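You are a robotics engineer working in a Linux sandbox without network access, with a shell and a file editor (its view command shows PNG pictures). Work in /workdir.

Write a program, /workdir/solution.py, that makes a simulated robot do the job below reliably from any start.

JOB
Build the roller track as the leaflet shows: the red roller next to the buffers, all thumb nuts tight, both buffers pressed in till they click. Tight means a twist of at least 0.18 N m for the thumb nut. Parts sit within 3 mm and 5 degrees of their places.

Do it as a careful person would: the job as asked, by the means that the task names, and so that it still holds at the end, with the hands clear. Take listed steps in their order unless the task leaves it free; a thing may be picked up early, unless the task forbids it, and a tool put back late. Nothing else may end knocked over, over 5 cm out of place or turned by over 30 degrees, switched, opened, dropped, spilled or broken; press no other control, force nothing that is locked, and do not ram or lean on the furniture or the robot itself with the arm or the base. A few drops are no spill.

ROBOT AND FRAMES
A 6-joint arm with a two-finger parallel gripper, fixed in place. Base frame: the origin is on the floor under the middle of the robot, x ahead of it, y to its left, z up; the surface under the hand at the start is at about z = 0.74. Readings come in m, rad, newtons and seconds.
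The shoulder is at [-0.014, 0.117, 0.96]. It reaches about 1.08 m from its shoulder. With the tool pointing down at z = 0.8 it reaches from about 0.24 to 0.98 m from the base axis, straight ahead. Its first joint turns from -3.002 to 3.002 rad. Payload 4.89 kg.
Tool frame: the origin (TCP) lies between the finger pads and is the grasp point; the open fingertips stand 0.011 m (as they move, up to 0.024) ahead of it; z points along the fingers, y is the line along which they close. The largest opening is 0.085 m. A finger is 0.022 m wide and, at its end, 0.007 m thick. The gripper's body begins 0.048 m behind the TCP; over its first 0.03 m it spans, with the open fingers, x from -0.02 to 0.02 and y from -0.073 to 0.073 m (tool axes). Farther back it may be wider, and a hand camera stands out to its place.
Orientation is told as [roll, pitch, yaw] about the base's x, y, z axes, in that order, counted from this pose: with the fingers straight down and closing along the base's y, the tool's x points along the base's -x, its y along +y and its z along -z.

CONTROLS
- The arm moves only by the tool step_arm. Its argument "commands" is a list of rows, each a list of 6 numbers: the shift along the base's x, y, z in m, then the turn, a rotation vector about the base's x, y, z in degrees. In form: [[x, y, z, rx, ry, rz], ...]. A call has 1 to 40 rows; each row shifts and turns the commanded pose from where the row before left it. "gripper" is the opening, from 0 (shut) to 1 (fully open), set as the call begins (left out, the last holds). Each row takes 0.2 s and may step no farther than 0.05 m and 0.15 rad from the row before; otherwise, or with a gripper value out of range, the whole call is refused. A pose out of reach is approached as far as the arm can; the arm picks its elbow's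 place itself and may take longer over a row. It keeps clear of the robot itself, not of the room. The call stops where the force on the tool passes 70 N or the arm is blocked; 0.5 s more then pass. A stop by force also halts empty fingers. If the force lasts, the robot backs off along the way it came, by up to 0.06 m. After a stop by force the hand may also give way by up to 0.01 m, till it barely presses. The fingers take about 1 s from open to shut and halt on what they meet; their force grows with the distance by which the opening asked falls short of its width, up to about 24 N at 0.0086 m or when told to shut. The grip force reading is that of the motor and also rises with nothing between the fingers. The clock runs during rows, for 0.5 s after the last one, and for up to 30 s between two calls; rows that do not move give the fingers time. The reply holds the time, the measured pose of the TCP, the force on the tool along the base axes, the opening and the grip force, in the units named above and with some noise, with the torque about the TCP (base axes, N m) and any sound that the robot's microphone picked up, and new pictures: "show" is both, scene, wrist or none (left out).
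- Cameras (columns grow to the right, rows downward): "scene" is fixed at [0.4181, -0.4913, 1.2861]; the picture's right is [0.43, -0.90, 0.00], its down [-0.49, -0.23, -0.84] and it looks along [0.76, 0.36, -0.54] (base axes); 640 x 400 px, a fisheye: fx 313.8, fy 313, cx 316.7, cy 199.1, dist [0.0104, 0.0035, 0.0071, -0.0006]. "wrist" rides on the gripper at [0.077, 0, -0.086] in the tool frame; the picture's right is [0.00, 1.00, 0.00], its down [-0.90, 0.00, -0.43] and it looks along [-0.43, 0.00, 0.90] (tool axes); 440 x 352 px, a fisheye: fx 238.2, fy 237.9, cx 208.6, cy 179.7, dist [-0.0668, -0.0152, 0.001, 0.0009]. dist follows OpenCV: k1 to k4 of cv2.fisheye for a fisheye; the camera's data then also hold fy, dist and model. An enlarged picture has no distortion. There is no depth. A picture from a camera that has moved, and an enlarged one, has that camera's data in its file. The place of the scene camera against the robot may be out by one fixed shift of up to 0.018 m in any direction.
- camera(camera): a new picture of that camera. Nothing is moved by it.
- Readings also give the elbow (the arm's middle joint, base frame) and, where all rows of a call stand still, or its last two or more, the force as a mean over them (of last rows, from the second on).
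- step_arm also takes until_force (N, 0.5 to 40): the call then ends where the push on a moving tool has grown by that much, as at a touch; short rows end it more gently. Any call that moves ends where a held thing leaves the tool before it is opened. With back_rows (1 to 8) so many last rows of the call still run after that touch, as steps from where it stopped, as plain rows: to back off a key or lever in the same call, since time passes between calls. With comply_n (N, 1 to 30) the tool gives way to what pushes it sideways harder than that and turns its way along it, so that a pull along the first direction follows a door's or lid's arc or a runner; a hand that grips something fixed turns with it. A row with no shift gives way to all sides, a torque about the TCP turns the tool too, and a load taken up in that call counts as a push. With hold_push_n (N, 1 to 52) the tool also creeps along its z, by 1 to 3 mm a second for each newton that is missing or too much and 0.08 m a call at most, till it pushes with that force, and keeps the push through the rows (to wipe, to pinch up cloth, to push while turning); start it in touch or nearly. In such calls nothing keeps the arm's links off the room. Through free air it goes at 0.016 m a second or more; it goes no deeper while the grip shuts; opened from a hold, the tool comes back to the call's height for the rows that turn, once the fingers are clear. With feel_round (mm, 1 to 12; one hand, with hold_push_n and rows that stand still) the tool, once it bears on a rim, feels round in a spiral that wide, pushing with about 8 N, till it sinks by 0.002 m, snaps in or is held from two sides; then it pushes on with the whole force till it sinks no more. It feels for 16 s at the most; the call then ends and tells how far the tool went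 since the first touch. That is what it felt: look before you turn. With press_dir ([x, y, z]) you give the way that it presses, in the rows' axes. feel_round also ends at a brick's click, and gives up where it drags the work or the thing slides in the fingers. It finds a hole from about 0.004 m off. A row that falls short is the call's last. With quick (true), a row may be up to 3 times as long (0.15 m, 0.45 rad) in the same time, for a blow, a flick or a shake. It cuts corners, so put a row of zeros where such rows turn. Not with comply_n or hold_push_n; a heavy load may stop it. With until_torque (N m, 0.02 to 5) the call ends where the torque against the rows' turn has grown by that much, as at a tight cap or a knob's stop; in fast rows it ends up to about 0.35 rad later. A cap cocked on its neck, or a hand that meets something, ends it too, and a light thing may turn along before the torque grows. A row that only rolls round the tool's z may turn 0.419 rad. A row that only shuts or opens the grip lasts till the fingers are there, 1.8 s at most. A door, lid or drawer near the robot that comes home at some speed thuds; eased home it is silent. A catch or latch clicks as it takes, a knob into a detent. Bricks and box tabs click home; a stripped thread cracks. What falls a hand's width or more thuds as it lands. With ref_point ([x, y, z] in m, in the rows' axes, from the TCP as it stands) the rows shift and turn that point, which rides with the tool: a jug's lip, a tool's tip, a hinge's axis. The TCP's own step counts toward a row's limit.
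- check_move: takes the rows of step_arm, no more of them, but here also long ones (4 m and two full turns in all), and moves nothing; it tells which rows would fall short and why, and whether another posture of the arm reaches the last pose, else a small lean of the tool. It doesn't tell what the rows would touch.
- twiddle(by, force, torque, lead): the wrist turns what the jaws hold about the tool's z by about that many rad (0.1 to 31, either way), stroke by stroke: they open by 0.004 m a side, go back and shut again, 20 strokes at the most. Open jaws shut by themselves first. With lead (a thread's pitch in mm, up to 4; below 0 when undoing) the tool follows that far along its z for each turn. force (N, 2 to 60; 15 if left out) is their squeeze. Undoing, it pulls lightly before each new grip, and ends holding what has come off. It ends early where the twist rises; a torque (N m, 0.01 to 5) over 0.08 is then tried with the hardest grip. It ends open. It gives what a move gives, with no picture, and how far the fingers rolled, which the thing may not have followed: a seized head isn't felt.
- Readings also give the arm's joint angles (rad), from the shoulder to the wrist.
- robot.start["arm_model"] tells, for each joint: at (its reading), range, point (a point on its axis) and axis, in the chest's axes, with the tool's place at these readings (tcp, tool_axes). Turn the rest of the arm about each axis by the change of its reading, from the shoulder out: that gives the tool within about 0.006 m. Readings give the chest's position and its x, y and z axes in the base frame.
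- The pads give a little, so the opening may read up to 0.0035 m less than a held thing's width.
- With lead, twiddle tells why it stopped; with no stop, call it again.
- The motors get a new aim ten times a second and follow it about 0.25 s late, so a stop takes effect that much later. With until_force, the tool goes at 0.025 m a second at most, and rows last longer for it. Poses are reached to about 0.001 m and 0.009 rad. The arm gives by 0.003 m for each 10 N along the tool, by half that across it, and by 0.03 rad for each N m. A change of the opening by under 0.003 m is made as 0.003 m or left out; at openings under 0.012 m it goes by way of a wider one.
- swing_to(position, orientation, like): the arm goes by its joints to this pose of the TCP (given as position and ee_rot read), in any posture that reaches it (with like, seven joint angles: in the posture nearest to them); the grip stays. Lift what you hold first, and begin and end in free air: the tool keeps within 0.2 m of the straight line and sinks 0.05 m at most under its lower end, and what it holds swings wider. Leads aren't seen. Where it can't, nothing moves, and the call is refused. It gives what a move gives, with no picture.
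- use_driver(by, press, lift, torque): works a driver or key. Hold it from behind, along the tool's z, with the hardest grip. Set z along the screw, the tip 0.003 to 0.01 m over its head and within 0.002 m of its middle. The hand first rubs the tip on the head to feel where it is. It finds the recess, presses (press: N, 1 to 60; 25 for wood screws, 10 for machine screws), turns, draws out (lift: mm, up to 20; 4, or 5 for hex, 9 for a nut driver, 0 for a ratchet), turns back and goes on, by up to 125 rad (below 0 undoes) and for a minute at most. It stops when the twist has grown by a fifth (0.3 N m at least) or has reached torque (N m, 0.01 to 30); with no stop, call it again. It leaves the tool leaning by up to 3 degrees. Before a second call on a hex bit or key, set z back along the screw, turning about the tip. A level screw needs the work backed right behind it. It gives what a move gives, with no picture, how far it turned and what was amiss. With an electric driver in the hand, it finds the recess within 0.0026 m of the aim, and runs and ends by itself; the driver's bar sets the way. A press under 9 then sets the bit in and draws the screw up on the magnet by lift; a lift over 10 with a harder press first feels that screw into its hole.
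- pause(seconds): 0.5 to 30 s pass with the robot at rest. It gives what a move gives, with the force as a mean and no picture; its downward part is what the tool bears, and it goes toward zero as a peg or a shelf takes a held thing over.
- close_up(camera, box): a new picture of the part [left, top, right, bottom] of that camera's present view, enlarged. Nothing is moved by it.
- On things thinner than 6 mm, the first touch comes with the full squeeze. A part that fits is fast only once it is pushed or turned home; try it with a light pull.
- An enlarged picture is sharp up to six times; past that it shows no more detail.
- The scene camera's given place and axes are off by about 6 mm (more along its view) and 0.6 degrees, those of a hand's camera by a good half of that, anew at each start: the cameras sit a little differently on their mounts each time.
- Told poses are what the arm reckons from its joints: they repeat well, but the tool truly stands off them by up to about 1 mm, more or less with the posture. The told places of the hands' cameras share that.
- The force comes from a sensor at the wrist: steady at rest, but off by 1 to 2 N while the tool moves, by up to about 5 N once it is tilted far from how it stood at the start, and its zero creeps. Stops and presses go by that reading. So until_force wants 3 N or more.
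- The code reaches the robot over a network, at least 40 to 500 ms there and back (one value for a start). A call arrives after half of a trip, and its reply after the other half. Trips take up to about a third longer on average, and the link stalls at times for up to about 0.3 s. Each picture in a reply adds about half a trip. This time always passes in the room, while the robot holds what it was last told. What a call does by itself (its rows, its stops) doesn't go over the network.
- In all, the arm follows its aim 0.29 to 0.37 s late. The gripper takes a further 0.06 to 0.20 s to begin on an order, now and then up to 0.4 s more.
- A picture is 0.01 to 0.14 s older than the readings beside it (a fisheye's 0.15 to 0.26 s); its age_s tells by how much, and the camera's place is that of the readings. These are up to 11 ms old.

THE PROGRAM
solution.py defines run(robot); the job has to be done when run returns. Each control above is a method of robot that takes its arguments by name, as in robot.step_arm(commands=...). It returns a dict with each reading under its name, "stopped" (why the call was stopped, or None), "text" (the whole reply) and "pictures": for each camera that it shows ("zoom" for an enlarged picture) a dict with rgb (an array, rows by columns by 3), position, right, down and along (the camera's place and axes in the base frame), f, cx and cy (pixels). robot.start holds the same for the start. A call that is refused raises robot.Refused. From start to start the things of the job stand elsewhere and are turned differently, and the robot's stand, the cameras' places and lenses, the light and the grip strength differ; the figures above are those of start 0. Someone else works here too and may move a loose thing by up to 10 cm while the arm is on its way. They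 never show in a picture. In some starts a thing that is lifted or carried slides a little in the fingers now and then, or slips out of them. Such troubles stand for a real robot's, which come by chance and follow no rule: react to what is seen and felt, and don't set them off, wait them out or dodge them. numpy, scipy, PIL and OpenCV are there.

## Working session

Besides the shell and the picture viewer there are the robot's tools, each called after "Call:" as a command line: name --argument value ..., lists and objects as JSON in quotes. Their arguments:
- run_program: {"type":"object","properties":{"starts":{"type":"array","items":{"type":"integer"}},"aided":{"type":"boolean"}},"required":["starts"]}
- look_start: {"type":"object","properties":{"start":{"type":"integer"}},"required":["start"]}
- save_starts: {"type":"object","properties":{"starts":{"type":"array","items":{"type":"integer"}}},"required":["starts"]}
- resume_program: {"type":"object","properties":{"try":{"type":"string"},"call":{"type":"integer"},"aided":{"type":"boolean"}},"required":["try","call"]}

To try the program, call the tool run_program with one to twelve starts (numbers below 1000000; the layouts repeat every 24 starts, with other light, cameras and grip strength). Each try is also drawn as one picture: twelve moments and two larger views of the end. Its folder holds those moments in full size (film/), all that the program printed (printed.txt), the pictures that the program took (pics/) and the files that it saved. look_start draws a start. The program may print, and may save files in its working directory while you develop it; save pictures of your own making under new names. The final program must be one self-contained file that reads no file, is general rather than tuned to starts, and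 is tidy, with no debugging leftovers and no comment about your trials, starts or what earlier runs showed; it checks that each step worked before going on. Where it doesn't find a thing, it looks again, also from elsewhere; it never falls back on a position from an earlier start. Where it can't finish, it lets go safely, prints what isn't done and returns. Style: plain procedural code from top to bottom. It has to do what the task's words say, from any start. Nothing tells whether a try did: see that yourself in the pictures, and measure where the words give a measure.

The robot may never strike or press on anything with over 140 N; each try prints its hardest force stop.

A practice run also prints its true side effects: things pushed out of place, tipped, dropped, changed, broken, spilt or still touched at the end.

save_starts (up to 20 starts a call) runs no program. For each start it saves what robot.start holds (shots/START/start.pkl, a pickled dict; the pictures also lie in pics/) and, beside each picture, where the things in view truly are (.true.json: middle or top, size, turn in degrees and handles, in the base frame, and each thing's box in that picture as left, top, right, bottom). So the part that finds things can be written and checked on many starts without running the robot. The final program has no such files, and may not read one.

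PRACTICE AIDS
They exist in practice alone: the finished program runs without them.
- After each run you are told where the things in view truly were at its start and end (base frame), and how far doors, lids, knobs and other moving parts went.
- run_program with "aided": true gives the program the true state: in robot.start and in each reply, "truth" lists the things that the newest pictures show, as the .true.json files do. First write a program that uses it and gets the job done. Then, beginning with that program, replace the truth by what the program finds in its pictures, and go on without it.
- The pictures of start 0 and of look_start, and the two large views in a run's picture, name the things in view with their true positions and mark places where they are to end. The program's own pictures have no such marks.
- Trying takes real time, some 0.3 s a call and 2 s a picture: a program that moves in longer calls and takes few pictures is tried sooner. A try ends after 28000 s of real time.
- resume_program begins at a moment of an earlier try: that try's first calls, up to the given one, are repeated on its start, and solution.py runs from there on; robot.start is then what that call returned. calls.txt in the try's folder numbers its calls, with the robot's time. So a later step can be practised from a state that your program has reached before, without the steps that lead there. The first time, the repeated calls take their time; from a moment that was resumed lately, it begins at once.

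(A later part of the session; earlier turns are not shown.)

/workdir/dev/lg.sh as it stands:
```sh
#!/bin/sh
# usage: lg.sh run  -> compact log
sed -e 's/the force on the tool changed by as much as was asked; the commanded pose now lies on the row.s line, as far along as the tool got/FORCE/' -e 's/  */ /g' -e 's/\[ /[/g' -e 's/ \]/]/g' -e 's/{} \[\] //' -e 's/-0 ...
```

```bash
cd /workdir; dev/lg.sh 021_start0 160 | grep -vE "search|identify|FORCE" | cut -d' ' -f3- | head -70
```

```text
reply {'3.18 times; it has an f, cx and cy of its own': ''} ['3.18 times; it has an f, cx and cy of its own'] [0.5855, -0.1481, 0.9682] [1.1, -0.4, 1.
survey None
fit 0 look_at_frame assembly share 0.80 moved [-0.09 -0.09 0 0 0. -0.02] at [567.13 -147.64 739.93]
fit 1 calibrate assembly share 0.17 moved [0.47 0.51 -0.08 0 0 0.34] at [566.63 -147.15 739.85] mount [5.75 0.43 -5.51 -0.06 -0.32 0.11]
fit 2 calibrate assembly share 0.17 moved [0. 0.01 0 0 0 -0.] at [566.62 -147.15 739.93] mount [5.77 0.67 -5.53 -0.02 -0.32 0.1]
grasp cost 2.77 crowd 0.00 open 52 final False tilt 28 r 0.987 spare 0.040 [-5.73 2.67 18.57 -6.11 -27.55 -24.5]
fit 33 pick buffer share 0.63 moved [-2.24 -0.28 0 0 0 -0.22] at [931.31 -458.72 749.93]
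descend False off [0.3 0.39 -0.81] [0.11 -0.02 -0.33]
shut 0.0184
pick buffer True 0.0184
descend True off [-0.04 -0.21 6.09] [0.19 -0.13 -0.18]
put_down None
survey None
reply {'out of reach, approached as far as the arm can': 'row 33 (row 33: joint 3 at its end (1 is at the shoulder); short by 0.032 m and 0.0 rad)'}
reply {'out of reach, approached as far as the arm can': 'row 1 (row 1: joint 3 at its end (1 is at the shoulder); short by 0.039 m and 0.0 rad)'} [
reply {'out of reach, approached as far as the arm can': 'row 1 (row 1: joint 3 at its end (1 is at the shoulder); short by 0.037 m and 0.0 rad)'} [
survey None
grasp cost 0.00 crowd 0.00 open 34 final True tilt 60 r 0.724 spare 0.192 [5.64 0 13.65 0 60. 0.]
fit 109 pick buffer share 0.87 moved [2.51 -5.14 0 0 0 -3.23] at [751.81 -228.7 749.93]
descend False off [-0.22 0.26 -0.08] [-0.04 -0.07 0.02]
shut 0.0184
pick buffer True 0.0184
reply {'out of reach, approached as far as the arm can': "row 38 (row 38: the arm would meet the robot's body; short by 0.004 m and 0.052 rad)"} [] 
reply {'out of reach, approached as far as the arm can': "row 1 (row 1: the arm would meet the robot's body; short by 0.004 m and 0.052 rad)"} [] [0
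reply {'out of reach, approached as far as the arm can': "row 1 (row 1: the arm would meet the robot's body; short by 0.009 m and 0.035 rad)"} [] [0
fit 110 frame_in_place assembly share 0.00 moved [0. 0 0. 0 0 -0.] at [566.62 -147.15 739.93]
reply {'out of reach, approached as far as the arm can': "row 1 (row 1: the arm would meet the robot's body; short by 0.029 m and 0.0 rad)"} [] [0.6
fit 111 look_at_frame assembly share 0.63 moved [-6.41 -1.9 0 0 0. 0.36] at [568.34 -153.61 739.93]
reply {'out of reach, approached as far as the arm can': "row 27 (row 27: the arm would meet the robot's body; short by 0.003 m and 0.07 rad)"} [] [
reply {'out of reach, approached as far as the arm can': "row 1 (row 1: the arm would meet the robot's body; short by 0.004 m and 0.07 rad)"} [] [0.
reply {'out of reach, approached as far as the arm can': "row 2 (row 2: the arm would meet the robot's body; short by 0.01 m and 0.052 rad)"} [] [0.
fit 112 measure_load buffer share 0.27 moved [0.52 -5.36 0 0 0 -0.05] at [591.81 -71.8 1094.8]
fit 113 measure_load buffer share 0.36 moved [-1.76 -5.15 -4.58 0 0.73 -0.02] at [587.58 -73.19 1092.29]
true-est in tool axes [-3.07 -0.69 -4.77] yaw 26.0 tilt 64 [1.065, 1.114]
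descend True off [-0.02 -0.35 6.3] [-0.18 0 -0.2]
put_down None
grasp cost 0.00 crowd 0.00 open 34 final True tilt 60 r 0.670 spare 0.065 [5.64 0 13.65 0 60. 0.]
fit 117 pick buffer share 0.89 moved [0.79 -1.02 0 0 0 1.44] at [723.14 107.21 749.93]
descend False off [-0.45 0.09 0.22] [0.06 -0.3 0.37]
shut 0.0184
pick buffer True 0.0184
reply {'out of reach, approached as far as the arm can': "row 23 (row 23: the arm would meet the robot's body; short by 0.002 m and 0.052 rad)"} [] 
reply {'out of reach, approached as far as the arm can': "row 1 (row 1: the arm would meet the robot's body; short by 0.002 m and 0.052 rad)"} [] [0
reply {'out of reach, approached as far as the arm can': "row 5 (row 5: the arm would meet the robot's body; short by 0.009 m and 0.035 rad)"} [] [0
fit 118 frame_in_place assembly share 0.00 moved [0. 0 0. 0 0 0.] at [568.34 -153.61 739.93]
reply {'out of reach, approached as far as the arm can': "row 1 (row 1: the arm would meet the robot's body; short by 0.03 m and 0.0 rad)"} [] [0.61
fit 119 look_at_frame assembly share 0.52 moved [-0.05 2.4 0 0 0. -0.32] at [565.93 -153.6 739.93]
fit 120 look_at_frame assembly share 0.52 moved [-3.33 -8.59 0 0 0. 0.37] at [565.96 -153.63 739.93]
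reply {'out of reach, approached as far as the arm can': "row 27 (row 27: the arm would meet the robot's body; short by 0.004 m and 0.07 rad)"} [] [
reply {'out of reach, approached as far as the arm can': "row 1 (row 1: the arm would meet the robot's body; short by 0.004 m and 0.07 rad)"} [] [0.
reply {'out of reach, approached as far as the arm can': "row 3 (row 3: the arm would meet the robot's body; short by 0.01 m and 0.052 rad)"} [] [0.
fit 121 measure_load buffer share 0.28 moved [0.79 -5.24 0 0 0 -0.06] at [592.66 -73.34 1085.72]
fit 122 measure_load buffer share 0.37 moved [-1.21 -5.04 -4.28 0 1.62 0.01] at [588.8 -74.75 1083.38]
true-est in tool axes [-2.89 -0.3 -5.34] yaw -5.0 tilt 63 [1.058, 1.103]
descend True off [-0.05 0.38 5.8] [0.01 -0.12 -0.11]
put_down None
grasp cost 2.70 crowd 0.00 open 72 final False tilt 0 r 0.800 spare 0.131 [6. 0 11.69 0 0. 90.]
fit 153 pick buffer share 0.63 moved [7.48 -2.12 0 0 0 1.34] at [738.8 -408.8 749.93]
descend True off [1.14 -0.93 5.67] [-0.69 0.12 -0.2]
pick buffer False 0.0724
reply {'out of reach, approached as far as the arm can': 'row 33 (row 33: joint 3 at its end (1 is at the shoulder); short by 0.028 m and 0.0 rad)'}
reply {'out of reach, approached as far as the arm can': 'row 1 (row 1: joint 3 at its end (1 is at the shoulder); short by 0.038 m and 0.0 rad)'} [
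survey None
survey None
reply {'out of reach, approached as far as the arm can': 'row 34 (row 34: joint 3 at its end (1 is at the shoulder); short by 0.032 m and 0.0 rad)'}
reply {'out of reach, approached as far as the arm can': 'row 1 (row 1: joint 3 at its end (1 is at the shoulder); short by 0.038 m and 0.0 rad)'} [
reply {'out of reach, approached as far as the arm can': 'row 1 (row 1: joint 3 at its end (1 is at the shoulder); short by 0.038 m and 0.0 rad)'} [
STEP buffer False
reply {'out of reach, approached as far as the arm can': 'row 1 (row 1: joint 3 at its end (1 is at the shoulder); short by 0.011 m and 0.0 rad)'} [
```

```bash
cd /workdir && cat build.sh && wc -l src/*.py && cat src/a_core.py src/b_shapes.py
```

```text
#!/bin/sh
cd /workdir && cat src/*.py "$@" > solution.py && python -m py_compile solution.py && wc -l solution.py
  138 src/a_core.py
  115 src/b_shapes.py
  275 src/c_vision.py
  297 src/d_plan.py
  331 src/e_job.py
 1156 total
"""Builds the roller track: steel rollers, red roller, guide rails, thumb nuts, buffers.

Everything is found with the wrist camera. Poses are 4 x 4 matrices in the base frame, lengths are in metres.
"""
from types import SimpleNamespace

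import cv2
import numpy as np
from scipy.spatial.transform import Rotation

# The arm and the hand.
FINGERS_DOWN = np.diag([-1.0, 1.0, -1.0])
ARM_LENGTH, WRIST_SIDE, WRIST_STEP, HAND_LENGTH = 0.816, 0.134, 0.1, 0.242
ROLL_LIMIT = 2.95
FULL_OPENING = 0.085
STILL = [0.0] * 6

# The map of the bench.
CELL = 0.0025
MAP_CORNER = np.array([-0.15, -1.15])
MAP_SHAPE = (580, 920)
LEVELS = np.array([0, 8, 17, 25, 32, 46, 53, 62, 78, 100, 125, 150, 175, 200, 225, 250, 275, 300]) / 1000

# Colours as ranges of log(red / green), log(blue / green) and brightness, where the mat's brightness is 1.
MAT_COLOUR = np.array([0.75, 1.0, 0.79])
COLOURS = {
    'mat': [(-0.42, -0.19), (-0.38, -0.13), (0.42, 9)],
    'grey': [(-0.15, 0.12), (-0.25, 0.14), (0.55, 9)],
    'black': [(-0.19, 0.15), (-0.9, 0.3), (-1, 0.8)],
    'wood': [(0.12, 0.5), (-0.8, -0.22), (0.15, 9)],
    'yellow': [(-0.05, 0.4), (-9, -0.72), (0.3, 9)],
    'orange': [(0.45, 1.05), (-9, -0.58), (0.35, 9)],
    'red': [(0.65, 9), (-0.52, 0.05), (0.3, 9)],
    'blue': [(-9, -0.15), (0.12, 9), (0.2, 9)],
}


# ---------------------------------------------------------------- geometry

def pose(shift=(0, 0, 0), turn=(0, 0, 0)):
    """A pose from a position and a rotation vector or matrix."""
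    m = np.eye(4)
    m[:3, :3] = Rotation.from_rotvec(turn).as_matrix() if np.ndim(turn) == 1 else turn
    m[:3, 3] = shift
    return m


def inverse(m):
    return np.linalg.inv(m)


def apply(m, points):
    return np.asarray(points) @ m[:3, :3].T + m[:3, 3]


def unit(v):
    return v / np.maximum(np.linalg.norm(v, axis=-1, keepdims=True), 1e-12)


def about(axis, angle):
    """A turn about the x, y or z axis."""
    return pose(turn=angle * np.eye(3)['xyz'.index(axis)])


def raised(m, height):
    return pose((0, 0, height)) @ m


def hand_pose(position, yaw, tilt=0.0):
    """The tool with its fingers down, then tilted towards the direction yaw; the camera is on the side behind."""
    return pose(position) @ about('z', yaw) @ about('y', -tilt) @ pose(turn=FINGERS_DOWN)


def polar(job, point):
    """Bearing and distance of a point from the arm's first axis."""
    x, y = point[:2] - job.shoulder[:2]
    return np.arctan2(y, x), np.hypot(x, y)


def from_polar(job, bearing, radius, z):
    return np.array([job.shoulder[0] + radius * np.cos(bearing), job.shoulder[1] + radius * np.sin(bearing), z])


def posture(job, tool):
    """The arm at a tool pose: its pan and wrist angles, the places of its three wrist joints, and how much reach is left."""
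    centre = apply(tool, [0, 0, -HAND_LENGTH])
    bearing, radius = polar(job, centre)
    pan = bearing - np.arcsin(min(WRIST_SIDE / radius, 1.0))
    wrist = Rotation.from_matrix(about('z', -pan)[:3, :3] @ tool[:3, :3] @ FINGERS_DOWN).as_euler('YXZ')
    joints = apply(pose(centre) @ about('z', pan) @ about('y', wrist[0]),
                   [[0, 0, 0], [-WRIST_STEP, 0, 0], [-WRIST_STEP, -WRIST_SIDE, 0]])
    span = np.linalg.norm(joints[2] - job.shoulder)
    spare = min(ARM_LENGTH - span, span - 0.2, ROLL_LIMIT - abs(wrist[2]), 1.25 - abs(wrist[1]))
    return SimpleNamespace(angles=np.r_[pan, wrist], joints=joints, spare=spare)


def sweep(job, first, last):
    """Tool poses from first to last, round the arm's first axis, with the wrist turning within its limits."""
    ends = [np.r_[polar(job, m[:3, 3]), m[2, 3], posture(job, m).angles] for m in (first, last)]
    change = np.abs(ends[1] - ends[0])
    count = int(max(np.linalg.norm(last[:3, 3] - first[:3, 3]) / 0.04, change[3:].sum() / 0.14)) + 1
    poses = []
    for bearing, radius, z, pan, *wrist in np.linspace(*ends, count + 1)[1:]:
        turn = about('z', pan)[:3, :3] @ Rotation.from_euler('YXZ', wrist).as_matrix() @ FINGERS_DOWN
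        poses.append(pose(from_polar(job, bearing, radius, z), turn))
    return poses


# ---------------------------------------------------------------- moving

def note(job, reply):
    """Keeps the readings of a reply."""
    job.tool = pose(reply['position'], Rotation.from_euler('xyz', reply['ee_rot']).as_matrix() @ FINGERS_DOWN)
    job.width = reply['grip_width']
    return reply


def move(job, poses, step=0.045, **options):
    """Takes the tool through the poses. Returns why it was stopped, or None."""
    rows, aim = [], job.tool
    for target in poses:
        shift = target[:3, 3] - aim[:3, 3]
        turn = Rotation.from_matrix(target[:3, :3] @ aim[:3, :3].T).as_rotvec()
        count = int(max(np.linalg.norm(shift) / step, np.linalg.norm(turn) / 0.145)) + 1
        rows += np.diff(np.round(np.linspace(0, np.r_[shift, np.degrees(turn)], count + 1), 4), axis=0).tolist()
        aim = target
    rows += [STILL] * 3
    for first in range(0, len(rows), 40):
        reply = note(job, job.robot.step_arm(commands=np.round(rows[first:first + 40], 4).tolist(), **options))
        if reply['stopped']:
            return reply['stopped']
    return None


def set_opening(job, width):
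    note(job, job.robot.step_arm(commands=[STILL], gripper=float(np.clip(width / FULL_OPENING, 0, 1))))


# ---------------------------------------------------------------- shapes

def box(low, high):
    return np.array([[x, y, z] for x in (low[0], high[0]) for y in (low[1], high[1]) for z in (low[2], high[2])])


def lathe(axis, profile, centre=(0, 0, 0), sides=48):
    """The corners of a round body about the x or z axis, from (place along the axis, radius) pairs."""
    angles = np.arange(sides) * 2 * np.pi / sides
    rings = [np.c_[np.full(sides, at), radius * np.cos(angles), radius * np.sin(angles)] for at, radius in profile]
    return np.roll(np.vstack(rings), -'xyz'.index(axis) // 2, axis=1) + centre


def hole_rim(centre, radius):
    """The edge of a hole in a top face: points, the face's normals, and the ways into the dark."""
    ring = lathe('z', [(0, 1.0)], sides=36)
    return np.stack([centre + radius * ring, np.tile([0, 0, 1.0], (36, 1)), -ring])


def cap_rim(x):
    """The edge between a roller's tube and its black end cap, in the same form."""
    ring = lathe('x', [(0, 1.0)], sides=96)
    return np.stack([[x, 0, 0] + 0.015 * ring, ring, np.tile([np.sign(x), 0, 0], (96, 1))])


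def patch(length, width, ends=0.15):
    """What a part looks like from above, as (x0, x1, y0, y1, weight) boxes: its colour inside and not around."""
    x, y = length / 2, width / 2
    return [(-x, x, -y, y, 1.0), (-x, x, y + 0.004, y + 0.01, -0.4), (-x, x, -y - 0.01, -y - 0.004, -0.4),
            (x + 0.004, x + 0.01, -y, y, -ends), (-x - 0.01, -x - 0.004, -y, y, -ends)]


def roller(name, colour):
    pieces = [('steel' if colour == 'grey' else colour, lathe('x', [(-0.066, 0.015), (0.066, 0.015)]))]
    for end in (-1, 1):
        pieces += [(None, lathe('x', [(0.0655 * end, 0.015), (0.07 * end, 0.015)])),
                   ('steel', lathe('x', [(0.069 * end, 0.003), (0.083 * end, 0.003)], sides=24))]
    return SimpleNamespace(name=name, colour=colour, pieces=pieces, rims=[cap_rim(0.066), cap_rim(-0.066)],
                           pattern=patch(0.132, 0.028), headings=36, height=0.024, width=0.03,
                           rests=[(0.015, (0, 0, 0), FLAT), (CRADLE_Z, (0, 0, 0), FLAT),
                                  (0.022, (0, 0, 0), LEANING), (0.05, (0, 0, 0), LEANING)])


# Each part has its origin in its middle and x along its length. Its colour is looked for at height over the bench.
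# rests lists the ways in which it may lie: height, turn, and how far it may be off along and about its own axes.
FLAT, LEANING = (0.03, 0.03, 0, 0, 0, 0.2), (0.03, 0.03, 0.03, 0, 0.2, 0.2)
CRADLE_Z, CRADLE_BAY = 0.026, box((-0.066, -0.038, 0), (0.066, 0.038, 0))
STEEL_ROLLER = roller('steel roller', 'grey')
RED_ROLLER = roller('red roller', 'red')
ROLLERS = (STEEL_ROLLER, RED_ROLLER)
AXLE_ENDS = np.array([[-0.083, 0, 0], [0.083, 0, 0]])
RAIL = SimpleNamespace(name='guide rail', colour='yellow', pattern=patch(0.3, 0.018), headings=120, height=0.008,
                       width=0.018, pieces=[('yellow', box((-0.15, -0.009, -0.008), (0.15, 0.009, 0.008)))],
                       rims=[hole_rim((x, 0, 0.008), 0.0035) for x in (-0.1, 0.1)],
                       rests=[(0.008, (0, 0, 0), FLAT)])
NUT = SimpleNamespace(name='thumb nut', colour='black', pattern=patch(0.024, 0.024, 0.4), headings=2, height=0.008,
                      width=0.026, pieces=[('black', lathe('z', [(-0.004, 0.0123), (0.008, 0.0123)])),
                                           (None, lathe('z', [(-0.008, 0.007), (-0.004, 0.007)]))],
                      rims=[hole_rim((0, 0, 0.008), 0.0032)],
                      rests=[(0.008, (0, 0, 0), (0.03, 0.03, 0, 0, 0, 0))])
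BUFFER = SimpleNamespace(name='buffer', colour='orange', pattern=patch(0.044, 0.019), headings=18, height=0.01,
                         width=0.02, rims=[],
                         rests=[(0.01, (0, 0, 0), FLAT), (0.01, (0, 0, np.pi), FLAT),
                                (0.0375, (0, np.pi / 2, 0), (0.003, 0.03, 0.03, 0, 0, 0))],
                         pieces=[('orange', lathe('x', [(-0.0228, 0.0081), (-0.016, 0.01), (0.0228, 0.01)])),
                                 ('grey', lathe('x', [(0.0225, 0.003), (0.033, 0.003), (0.0343, 0.002)]))])

# The frame and the leaflet have their origins on the bench. The frame's x points to the buffers.
SLOT_X, SLOT_Z = (-0.125, -0.075, -0.025, 0.025, 0.075, 0.125), 0.036
STUD_X, STUD_Y, STUD_TOP, RAIL_Z = 0.1, 0.081, 0.07, 0.052
SOCKET_X, SOCKET_Y, SOCKET_Z = 0.1625, 0.036, 0.024
FRAME = SimpleNamespace(name='frame', colour='blue', headings=90, height=0.028, rims=[],
                        pieces=[('blue', box((-0.175, 0.072, 0.004), (0.175, 0.09, 0.044))),
                                ('blue', box((-0.175, -0.09, 0.004), (0.175, -0.072, 0.044))),
                                ('blue', box((0.15, -0.072, 0.004), (0.175, 0.072, 0.024))),
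                                ('blue', box((-0.175, -0.072, 0.004), (-0.15, 0.072, 0.024)))],
                        pattern=[(-0.175, 0.175, 0.072, 0.09, 0.25), (-0.175, 0.175, -0.09, -0.072, 0.25),
                                 (0.15, 0.175, -0.09, 0.09, 0.25), (-0.175, -0.15, -0.09, 0.09, 0.25),
                                 (-0.13, 0.13, -0.05, 0.05, -1.0)])
LEAFLET = SimpleNamespace(name='leaflet', colour='mat', headings=180, height=0.0,
                          pieces=[(None, box((-0.21, -0.097 * (1 - t), 0), (0.21, 0.097 * (1 - t), 0.265 * (t + 0.05))))
                                  for t in np.arange(0, 1, 0.05)],
                          pattern=[(-0.21, 0.21, -0.11, -0.099, 0.5), (-0.21, 0.21, -0.095, -0.084, -0.5),
                                   (-0.21, 0.21, -0.08, 0.05, -1.0), (0.215, 0.235, -0.097, -0.07, 0.25),
                                   (-0.235, -0.215, -0.097, -0.07, 0.25), (0.19, 0.21, -0.097, -0.07, -0.25),
                                   (-0.21, -0.19, -0.097, -0.07, -0.25)])


# The lower half of a ball that holds one of the wrist's joints.
WRIST_BALL = 0.062 * lathe('z', [(0, 1.0), (-0.7, 0.7), (-1.0, 0.1)], sides=8)


def finger_tip(opening):
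    """How far the fingertips stand ahead of the TCP."""
    return np.sqrt(0.0571 ** 2 - (opening / 2 - 0.0058) ** 2) - 0.0327


def hand_pieces(opening):
    """The hand as clouds of points in the tool's axes, each with the room that it wants around it."""
    tip, half = finger_tip(opening), opening / 2
    sections = [(0.011, half, half + 0.0065, tip), (0.011, half, half + 0.0065, tip - 0.038),
                (0.007, half, half + 0.012, tip - 0.005), (0.008, half, half + 0.02, tip - 0.03),
                (0.014, half, half + 0.02, tip - 0.03), (0.018, half - 0.003, half + 0.031, tip - 0.045),
                (0.018, half - 0.003, half + 0.031, tip - 0.045), (0.021, 0.0, 0.062 + 0.13 * opening, -0.068)]
    pieces = []
    for first, second, margin in zip(sections[::2], sections[1::2], (0.004, 0.004, 0.008, 0.012)):
        cloud = np.array([[x, y, z] for thick, inner, outer, z in np.linspace(first, second, 5)
                          for x in (-thick, 0, thick) for y in np.linspace(inner, outer, 3)])
        pieces += [(cloud, margin), (cloud * [1, -1, 1], margin)]
    pieces.append((np.vstack([box((-0.021, -y, -0.078), (0.021, y, -0.05)) for y in (0.0, 0.02, 0.04)]), 0.012))
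    pieces.append((lathe('z', [(z, 0.042) for z in np.arange(-0.08, -0.2, -0.025)], sides=16), 0.02))
    pieces.append((np.vstack([box((x, -0.02, -0.122), (x + 0.035, 0.02, -0.083)) for x in (0.04, 0.075)]), 0.02))
    return pieces
```

```bash
cd /workdir && cat src/c_vision.py
```

```text
# ---------------------------------------------------------------- pictures

def make_view(job, picture):
    """A picture with its camera's data. The first picture sets the camera's place on the hand and the colour balance."""
    u, _, vt = np.linalg.svd(np.column_stack([picture['right'], picture['down'], picture['along']]))
    rgb = cv2.GaussianBlur(picture['rgb'].astype(np.float32), (0, 0), 0.6)
    if job.gain is None:
        green = (rgb[..., 1] > 1.15 * rgb[..., 0]) & (rgb[..., 1] > 1.08 * rgb[..., 2]) & (rgb[..., 1] > 40)
        job.gain = (MAT_COLOUR / np.median(rgb[green], axis=0)).astype(np.float32)
        job.eye = apply(inverse(job.tool), picture['position'])
    dist = picture.get('dist')
    return SimpleNamespace(told=pose(apply(job.tool, job.eye), u @ vt), rgb=rgb * job.gain, tool=job.tool,
                           opening=job.width, focal=np.array([picture['f'], picture.get('fy', picture['f'])]),
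                           centre=np.array([picture['cx'], picture['cy']]) - (0 if dist is None else 0.5), dist=dist)


def to_pixels(view, points):
    """Where points given in the camera's axes fall in the picture."""
    if view.dist is None:
        return view.centre + view.focal * points[..., :2] / np.maximum(points[..., 2:], 1e-3)
    radius = np.maximum(np.hypot(points[..., 0], points[..., 1]), 1e-9)
    angle = np.minimum(np.arctan2(radius, points[..., 2]), 1.4)
    bent = angle * np.polyval([*view.dist[::-1], 1], angle ** 2)
    return view.centre + view.focal * points[..., :2] * (bent / radius)[..., None]


def project(job, view, points):
    return to_pixels(view, apply(inverse(view.told @ job.mount), points))


def sample(image, pixels):
    """The image at a two-dimensional array of places; zero outside."""
    return cv2.remap(image, pixels.astype(np.float32), None, cv2.INTER_LINEAR)


def has_colour(rgb, colour):
    """How well pixels match one of COLOURS, from 0 to 1."""
    logs = np.log(rgb + 0.02)
    features = logs[..., 0] - logs[..., 1], logs[..., 2] - logs[..., 1], rgb.max(-1)
    inside = [np.minimum(value - low, high - value) for value, (low, high) in zip(features, COLOURS[colour])]
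    return np.clip(0.5 + np.min(inside, axis=0) / 0.06, 0, 1)


def clear_pixels(job, view, load=None):
    """1 where the picture shows the room, 0 where the hand, its load or the lens's rim is in the way."""
    clear = np.ones(view.rgb.shape[:2], np.float32)
    for cloud in [cloud for cloud, _ in hand_pieces(view.opening)[:-2]] + ([] if load is None else [load]):
        hull = cv2.convexHull(np.rint(project(job, view, apply(view.tool, cloud))).astype(np.int32))
        cv2.fillConvexPoly(clear, hull, 0)
        cv2.polylines(clear, [hull], True, 0, int(0.025 * view.focal[0]))
    if view.dist is not None:
        rows, columns = np.indices(clear.shape)
        clear[np.hypot(columns - view.centre[0], rows - view.centre[1]) > 0.92 * view.focal[0]] = 0
    return clear


def snap(job):
    return make_view(job, job.robot.camera(camera='wrist')['pictures']['wrist'])


def zoom(job, points):
    """An enlarged picture of the part of the wrist camera's view that holds the points."""
    lens = job.lens
    pixels = project(job, lens, apply(lens.tool @ inverse(job.tool), points))
    size = np.array(lens.rgb.shape[1::-1])
    low, high = np.clip(pixels.min(0), 0, size), np.clip(pixels.max(0), 0, size)
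    half = np.clip(0.55 * (high - low).max() + 12, 36, size.min() / 2)
    middle = np.clip((low + high) / 2, half, size - half)
    area = [int(value) for value in np.r_[middle - half, middle + half]]
    return make_view(job, job.robot.close_up(camera='wrist', box=area)['pictures']['zoom'])


def viewing_pose(job, point, yaw, tilt, distance, aside=0.0):
    """A tool pose from which the camera sees the point at that distance, clear of the fingers."""
    return hand_pose(point, yaw, tilt) @ pose(-job.eye - distance * unit(np.array([-0.2, aside, 1.0])))


# ---------------------------------------------------------------- finding things

def map_points(z):
    i, j = np.indices(MAP_SHAPE)
    return np.dstack([MAP_CORNER[0] + CELL * i, MAP_CORNER[1] + CELL * j, np.full(MAP_SHAPE, z)])


def to_cells(points):
    return np.clip(np.rint((points[..., :2] - MAP_CORNER) / CELL).astype(int), 0, np.array(MAP_SHAPE) - 1)


def mosaic(job, views, colour, points):
    """How much of a colour the views show at the points, steep views counting most."""
    total, weights = np.zeros((2, *points.shape[:2]), np.float32)
    for view in views:
        pixels = project(job, view, points)
        steepness = unit(view.told[:3, 3] - points)[..., 2]
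        weight = sample(clear_pixels(job, view), pixels) * steepness ** 8
        total += weight * sample(has_colour(view.rgb, colour), pixels)
        weights += weight
    return total / (weights + 0.002)


def search(job, kind, views, near=None, within=0.0, least=0.3):
    """Where the kind's pattern shows on the bench, as (score, pose) pairs, best first."""
    points = map_points(job.table + kind.height)
    size = int(np.hypot(*np.abs(kind.pattern).max(0)[[1, 3]]) / CELL) + 6
    if near is not None:
        low, high = to_cells(near + np.array([[-1], [1]]) * (within + size * CELL))
        points = points[low[0]:high[0] + 1, low[1]:high[1] + 1]
    colours = mosaic(job, views, kind.colour, points)
    i, j = (np.indices((2 * size + 1,) * 2) - size) * CELL
    best, headings = np.full((2, *colours.shape), -1.0)
    for yaw in np.arange(kind.headings) * (2 if kind is LEAFLET else 1) * np.pi / kind.headings:
        x, y = i * np.cos(yaw) + j * np.sin(yaw), j * np.cos(yaw) - i * np.sin(yaw)
        kernel = 0
        for x0, x1, y0, y1, weight in kind.pattern:
            inside = np.clip(0.5 + np.minimum(np.minimum(x - x0, x1 - x), np.minimum(y - y0, y1 - y)) / CELL, 0, 1)
            kernel = kernel + weight * inside / inside.sum()
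        score = cv2.filter2D(colours, -1, kernel, borderType=cv2.BORDER_CONSTANT)
        headings[score > best] = yaw
        best = np.maximum(best, score)
    if near is not None:
        best[np.linalg.norm(points[..., :2] - near[:2], axis=-1) > within] = -1
    else:
        best[~job.bench] = -1
    found = []
    x0, x1, y0, y1, _ = kind.pattern[0]
    while best.max() > least and len(found) < 12:
        cell = np.unravel_index(best.argmax(), best.shape)
        place = pose(points[cell]) @ about('z', headings[cell])
        found.append((best[cell], place))
        local = np.abs(apply(inverse(place), points))
        best[(local[..., 0] < 1.6 * x1) & (local[..., 1] < 1.6 * abs(y1))] = -1
    return found


def outline(kind, eye, step):
    """The edges of a part as seen from eye: points, outward normals square to the line of sight, and colours."""
    ahead = unit(unit(corners(kind) - eye).mean(0))
    across = unit(np.cross(ahead, [0.3, 0.5, 0.1]))
    cones, edges = [], []
    for colour, piece in kind.pieces:
        seen = (piece - eye) @ np.c_[across, np.cross(ahead, across), ahead]
        flat = (seen[:, :2] / np.maximum(seen[:, 2:], 1e-3)).astype(np.float32)
        first = piece[cv2.convexHull(flat, returnPoints=False)[:, 0]]
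        last = np.roll(first, -1, axis=0)
        normals = unit(np.cross(first - eye, last - eye))
        normals *= -np.sign(normals @ (piece.mean(0) - eye))[:, None]
        cones.append(normals)
        run = np.r_[0, np.cumsum(np.linalg.norm(unit(last - eye) - unit(first - eye), axis=1))]
        stops = np.arange(step / 2, run[-1], step)
        side = np.searchsorted(run, stops) - 1
        share = ((stops - run[side]) / np.diff(run)[side])[:, None]
        edges.append((first[side] + share * (last - first)[side], normals[side], colour))
    shown = []
    for own, (points, normals, colour) in zip(cones, edges):
        if colour is not None:
            free = np.ones(len(points), bool)
            for cone in cones:
                free &= cone is own or (unit(points - eye) @ cone.T).max(1) > step / 2
            shown.append((points[free], normals[free], colour))
    for points, faces, ways in kind.rims:
        normals = unit(np.cross(np.cross(faces, ways), points - eye))
        normals *= np.sign((normals * ways).sum(1))[:, None]
        facing = (unit(eye - points) * faces).sum(1) > 0.35
        shown.append((points[facing], normals[facing], 'rim'))
    return shown


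def corners(kind):
    return np.vstack([piece for _, piece in kind.pieces])


def measure_edges(job, kind, place, view, clear, reach):
    """Looks along the normals of the outline for the real edges.

    Returns rows of point, normal, distance to the edge (NaN where there is none), a pixel's size, and 1 for a rim.
    """
    to_camera = inverse(view.told @ job.mount) @ place
    eye = inverse(to_camera)[:3, 3]
    rows = [np.zeros((0, 9))]
    for points, normals, colour in outline(kind, eye, 3 / view.focal[0]):
        if len(points):
            pixels = to_pixels(view, apply(to_camera, points))
            keep = (sample(clear, pixels[None])[0] > 0.99) & (np.minimum(pixels, clear.shape[::-1] - pixels) > 7).all(1)
            points, normals = points[keep], normals[keep]
        if not len(points):
            continue
        pixel = np.linalg.norm(points - eye, axis=1) / view.focal[0]
        count = int(max(2 * reach / np.median(pixel), 4))
        offsets = 0.5 * pixel[:, None] * np.arange(-count - 6, count + 7)
        line = sample(view.rgb, to_pixels(view, apply(to_camera, points[:, None] + offsets[..., None] * normals[:, None])))
        inner, outer = line[:, :-12], line[:, 12:]
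        if colour == 'rim':
            gate = np.clip((0.8 - outer.max(-1) / (inner.max(-1) + 0.01)) / 0.2, 0, 1) * (outer.max(-1) > 0.005)
        elif colour == 'steel':
            gate = np.where(inner.sum(-1) > outer.sum(-1), 1.0, 0.6) * (outer.max(-1) > 0.005)
        elif colour == 'black':
            gate = (inner.max(-1) < 0.8) * (inner.sum(-1) < 0.85 * outer.sum(-1))
        elif colour == 'blue':
            gate = has_colour(inner, colour) * has_colour(outer / (outer.max(-1, keepdims=True) + 0.01), 'mat')
        else:
            gate = has_colour(inner, colour) * (1 - has_colour(outer, colour)) * (outer.max(-1) > 0.005)
        change = np.linalg.norm(line[:, 7:-5] - line[:, 5:-7], axis=2)
        sharp = np.maximum(change - cv2.blur(change, (21, 1), borderType=cv2.BORDER_REPLICATE), 0)
        strength = np.sqrt(sharp) * gate * (1 - 0.3 * np.linspace(-1, 1, 2 * count + 1) ** 2)
        each = np.arange(len(points))
        peak = np.clip(strength.argmax(1), 2, 2 * count - 2)
        peak += np.stack([change[each, peak + k] for k in (-1, 0, 1)]).argmax(0) - 1
        before, at, after = (change[each, peak + k] for k in (-1, 0, 1))
        fine = np.clip(0.5 * (before - after) / np.minimum(before - 2 * at + after, -1e-6), -1, 1)
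        distance = np.where(strength.max(1) > 0.08, 0.5 * pixel * (peak + fine - count), np.nan)
        rows.append(np.c_[points, normals, distance, pixel, np.full(len(points), colour == 'rim')])
    return np.vstack(rows)


def as_vector(m):
    return np.r_[m[:3, 3], Rotation.from_matrix(m[:3, :3]).as_rotvec()]


def fit(job, kind, guess, views, freedom, reach=0.008, calibrate=False, load=None):
    """Fits a part's outline to the views. freedom says how far it may lie off guess, along and about its own axes.

    With calibrate, the camera's place on the hand is fitted too. Returns the pose and the share of the outline found.
    """
    place = guess
    masks = [clear_pixels(job, view, load) for view in views]
    trust = 1 / np.maximum(np.r_[freedom, np.repeat([0.01, 0.02], 3) * calibrate], 1e-8) ** 2
    for reach in np.geomspace(reach, 0.0015, 6):
        edges = [measure_edges(job, kind, place, view, clear, reach) for view, clear in zip(views, masks)]
        slopes, gaps, weights = [], [], []
        for view, rows in zip(views, edges):
            rows = rows[~np.isnan(rows[:, 6])]
            points, normals = rows[:, :3], rows[:, 3:6]
            to_camera = inverse(view.told @ job.mount) @ place
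            facing = normals @ to_camera[:3, :3].T
            slopes.append(np.c_[normals, np.cross(points, normals), -facing, -np.cross(apply(to_camera, points), facing)])
            gaps.append(rows[:, 6])
            weights.append(20 / (len(rows) + 20) / (0.0001 + 0.25 * rows[:, 7]) ** 2)
        slopes, gaps, weights = np.vstack(slopes), np.concatenate(gaps), np.concatenate(weights)
        gone = np.r_[as_vector(inverse(guess) @ place), as_vector(job.mount) * calibrate]
        step = np.zeros(12)
        for tolerance in (1.0, 0.5, 0.3, 0.3):
            weighted = slopes.T * weights / (1 + ((gaps - slopes @ step) / (tolerance * reach)) ** 2)
            step = np.linalg.solve(weighted @ slopes + np.diag(trust), weighted @ gaps - trust * gone)
        place = place @ pose(step[:3], step[3:6])
        if calibrate:
            job.mount = job.mount @ pose(step[6:9], step[9:])
    return place, min(share_found(rows) for rows in edges)


def share_found(edges):
    """The share of an outline that a view bears out, allowing for a small error in the camera's told place."""
    normals, gaps, rim = edges[:, 3:6], edges[:, 6], edges[:, 8] > 0
    seen = ~np.isnan(gaps)
    shift = np.linalg.solve(normals[seen].T @ normals[seen] + 3 * np.eye(3), normals[seen].T @ gaps[seen])
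    hits = np.abs(gaps - normals @ shift) < 0.0005 + 0.5 * edges[:, 7]
    share = hits.sum() / (len(edges) + 5)
    return min(share, hits[rim].mean() + 0.3) if rim.sum() > 15 else share


def identify(job, kind, spot, views):
    """The pose of a part whose colour was seen at spot, the share of its outline that bears it out, and its freedom."""
    sight = np.mean([view.told[:3, 3] for view in views], axis=0) - spot[:3, 3]
    best = (-1.0, None)
    for along in (0, 0.012, -0.012, 0.024, -0.024):
        for height, turn, freedom in kind.rests:
            guess = pose(sight * (height - kind.height) / sight[2]) @ spot @ pose((along, 0, 0), turn)
            guess[2, 3] = job.table + height
            place, share = fit(job, kind, guess, views, freedom)
            merit = share - 0.03 * np.count_nonzero(freedom)
            best = max(best, (merit, (place, share, freedom)), key=lambda choice: choice[0])
        if best[1][1] > 0.7:
            break
    return best[1]
```

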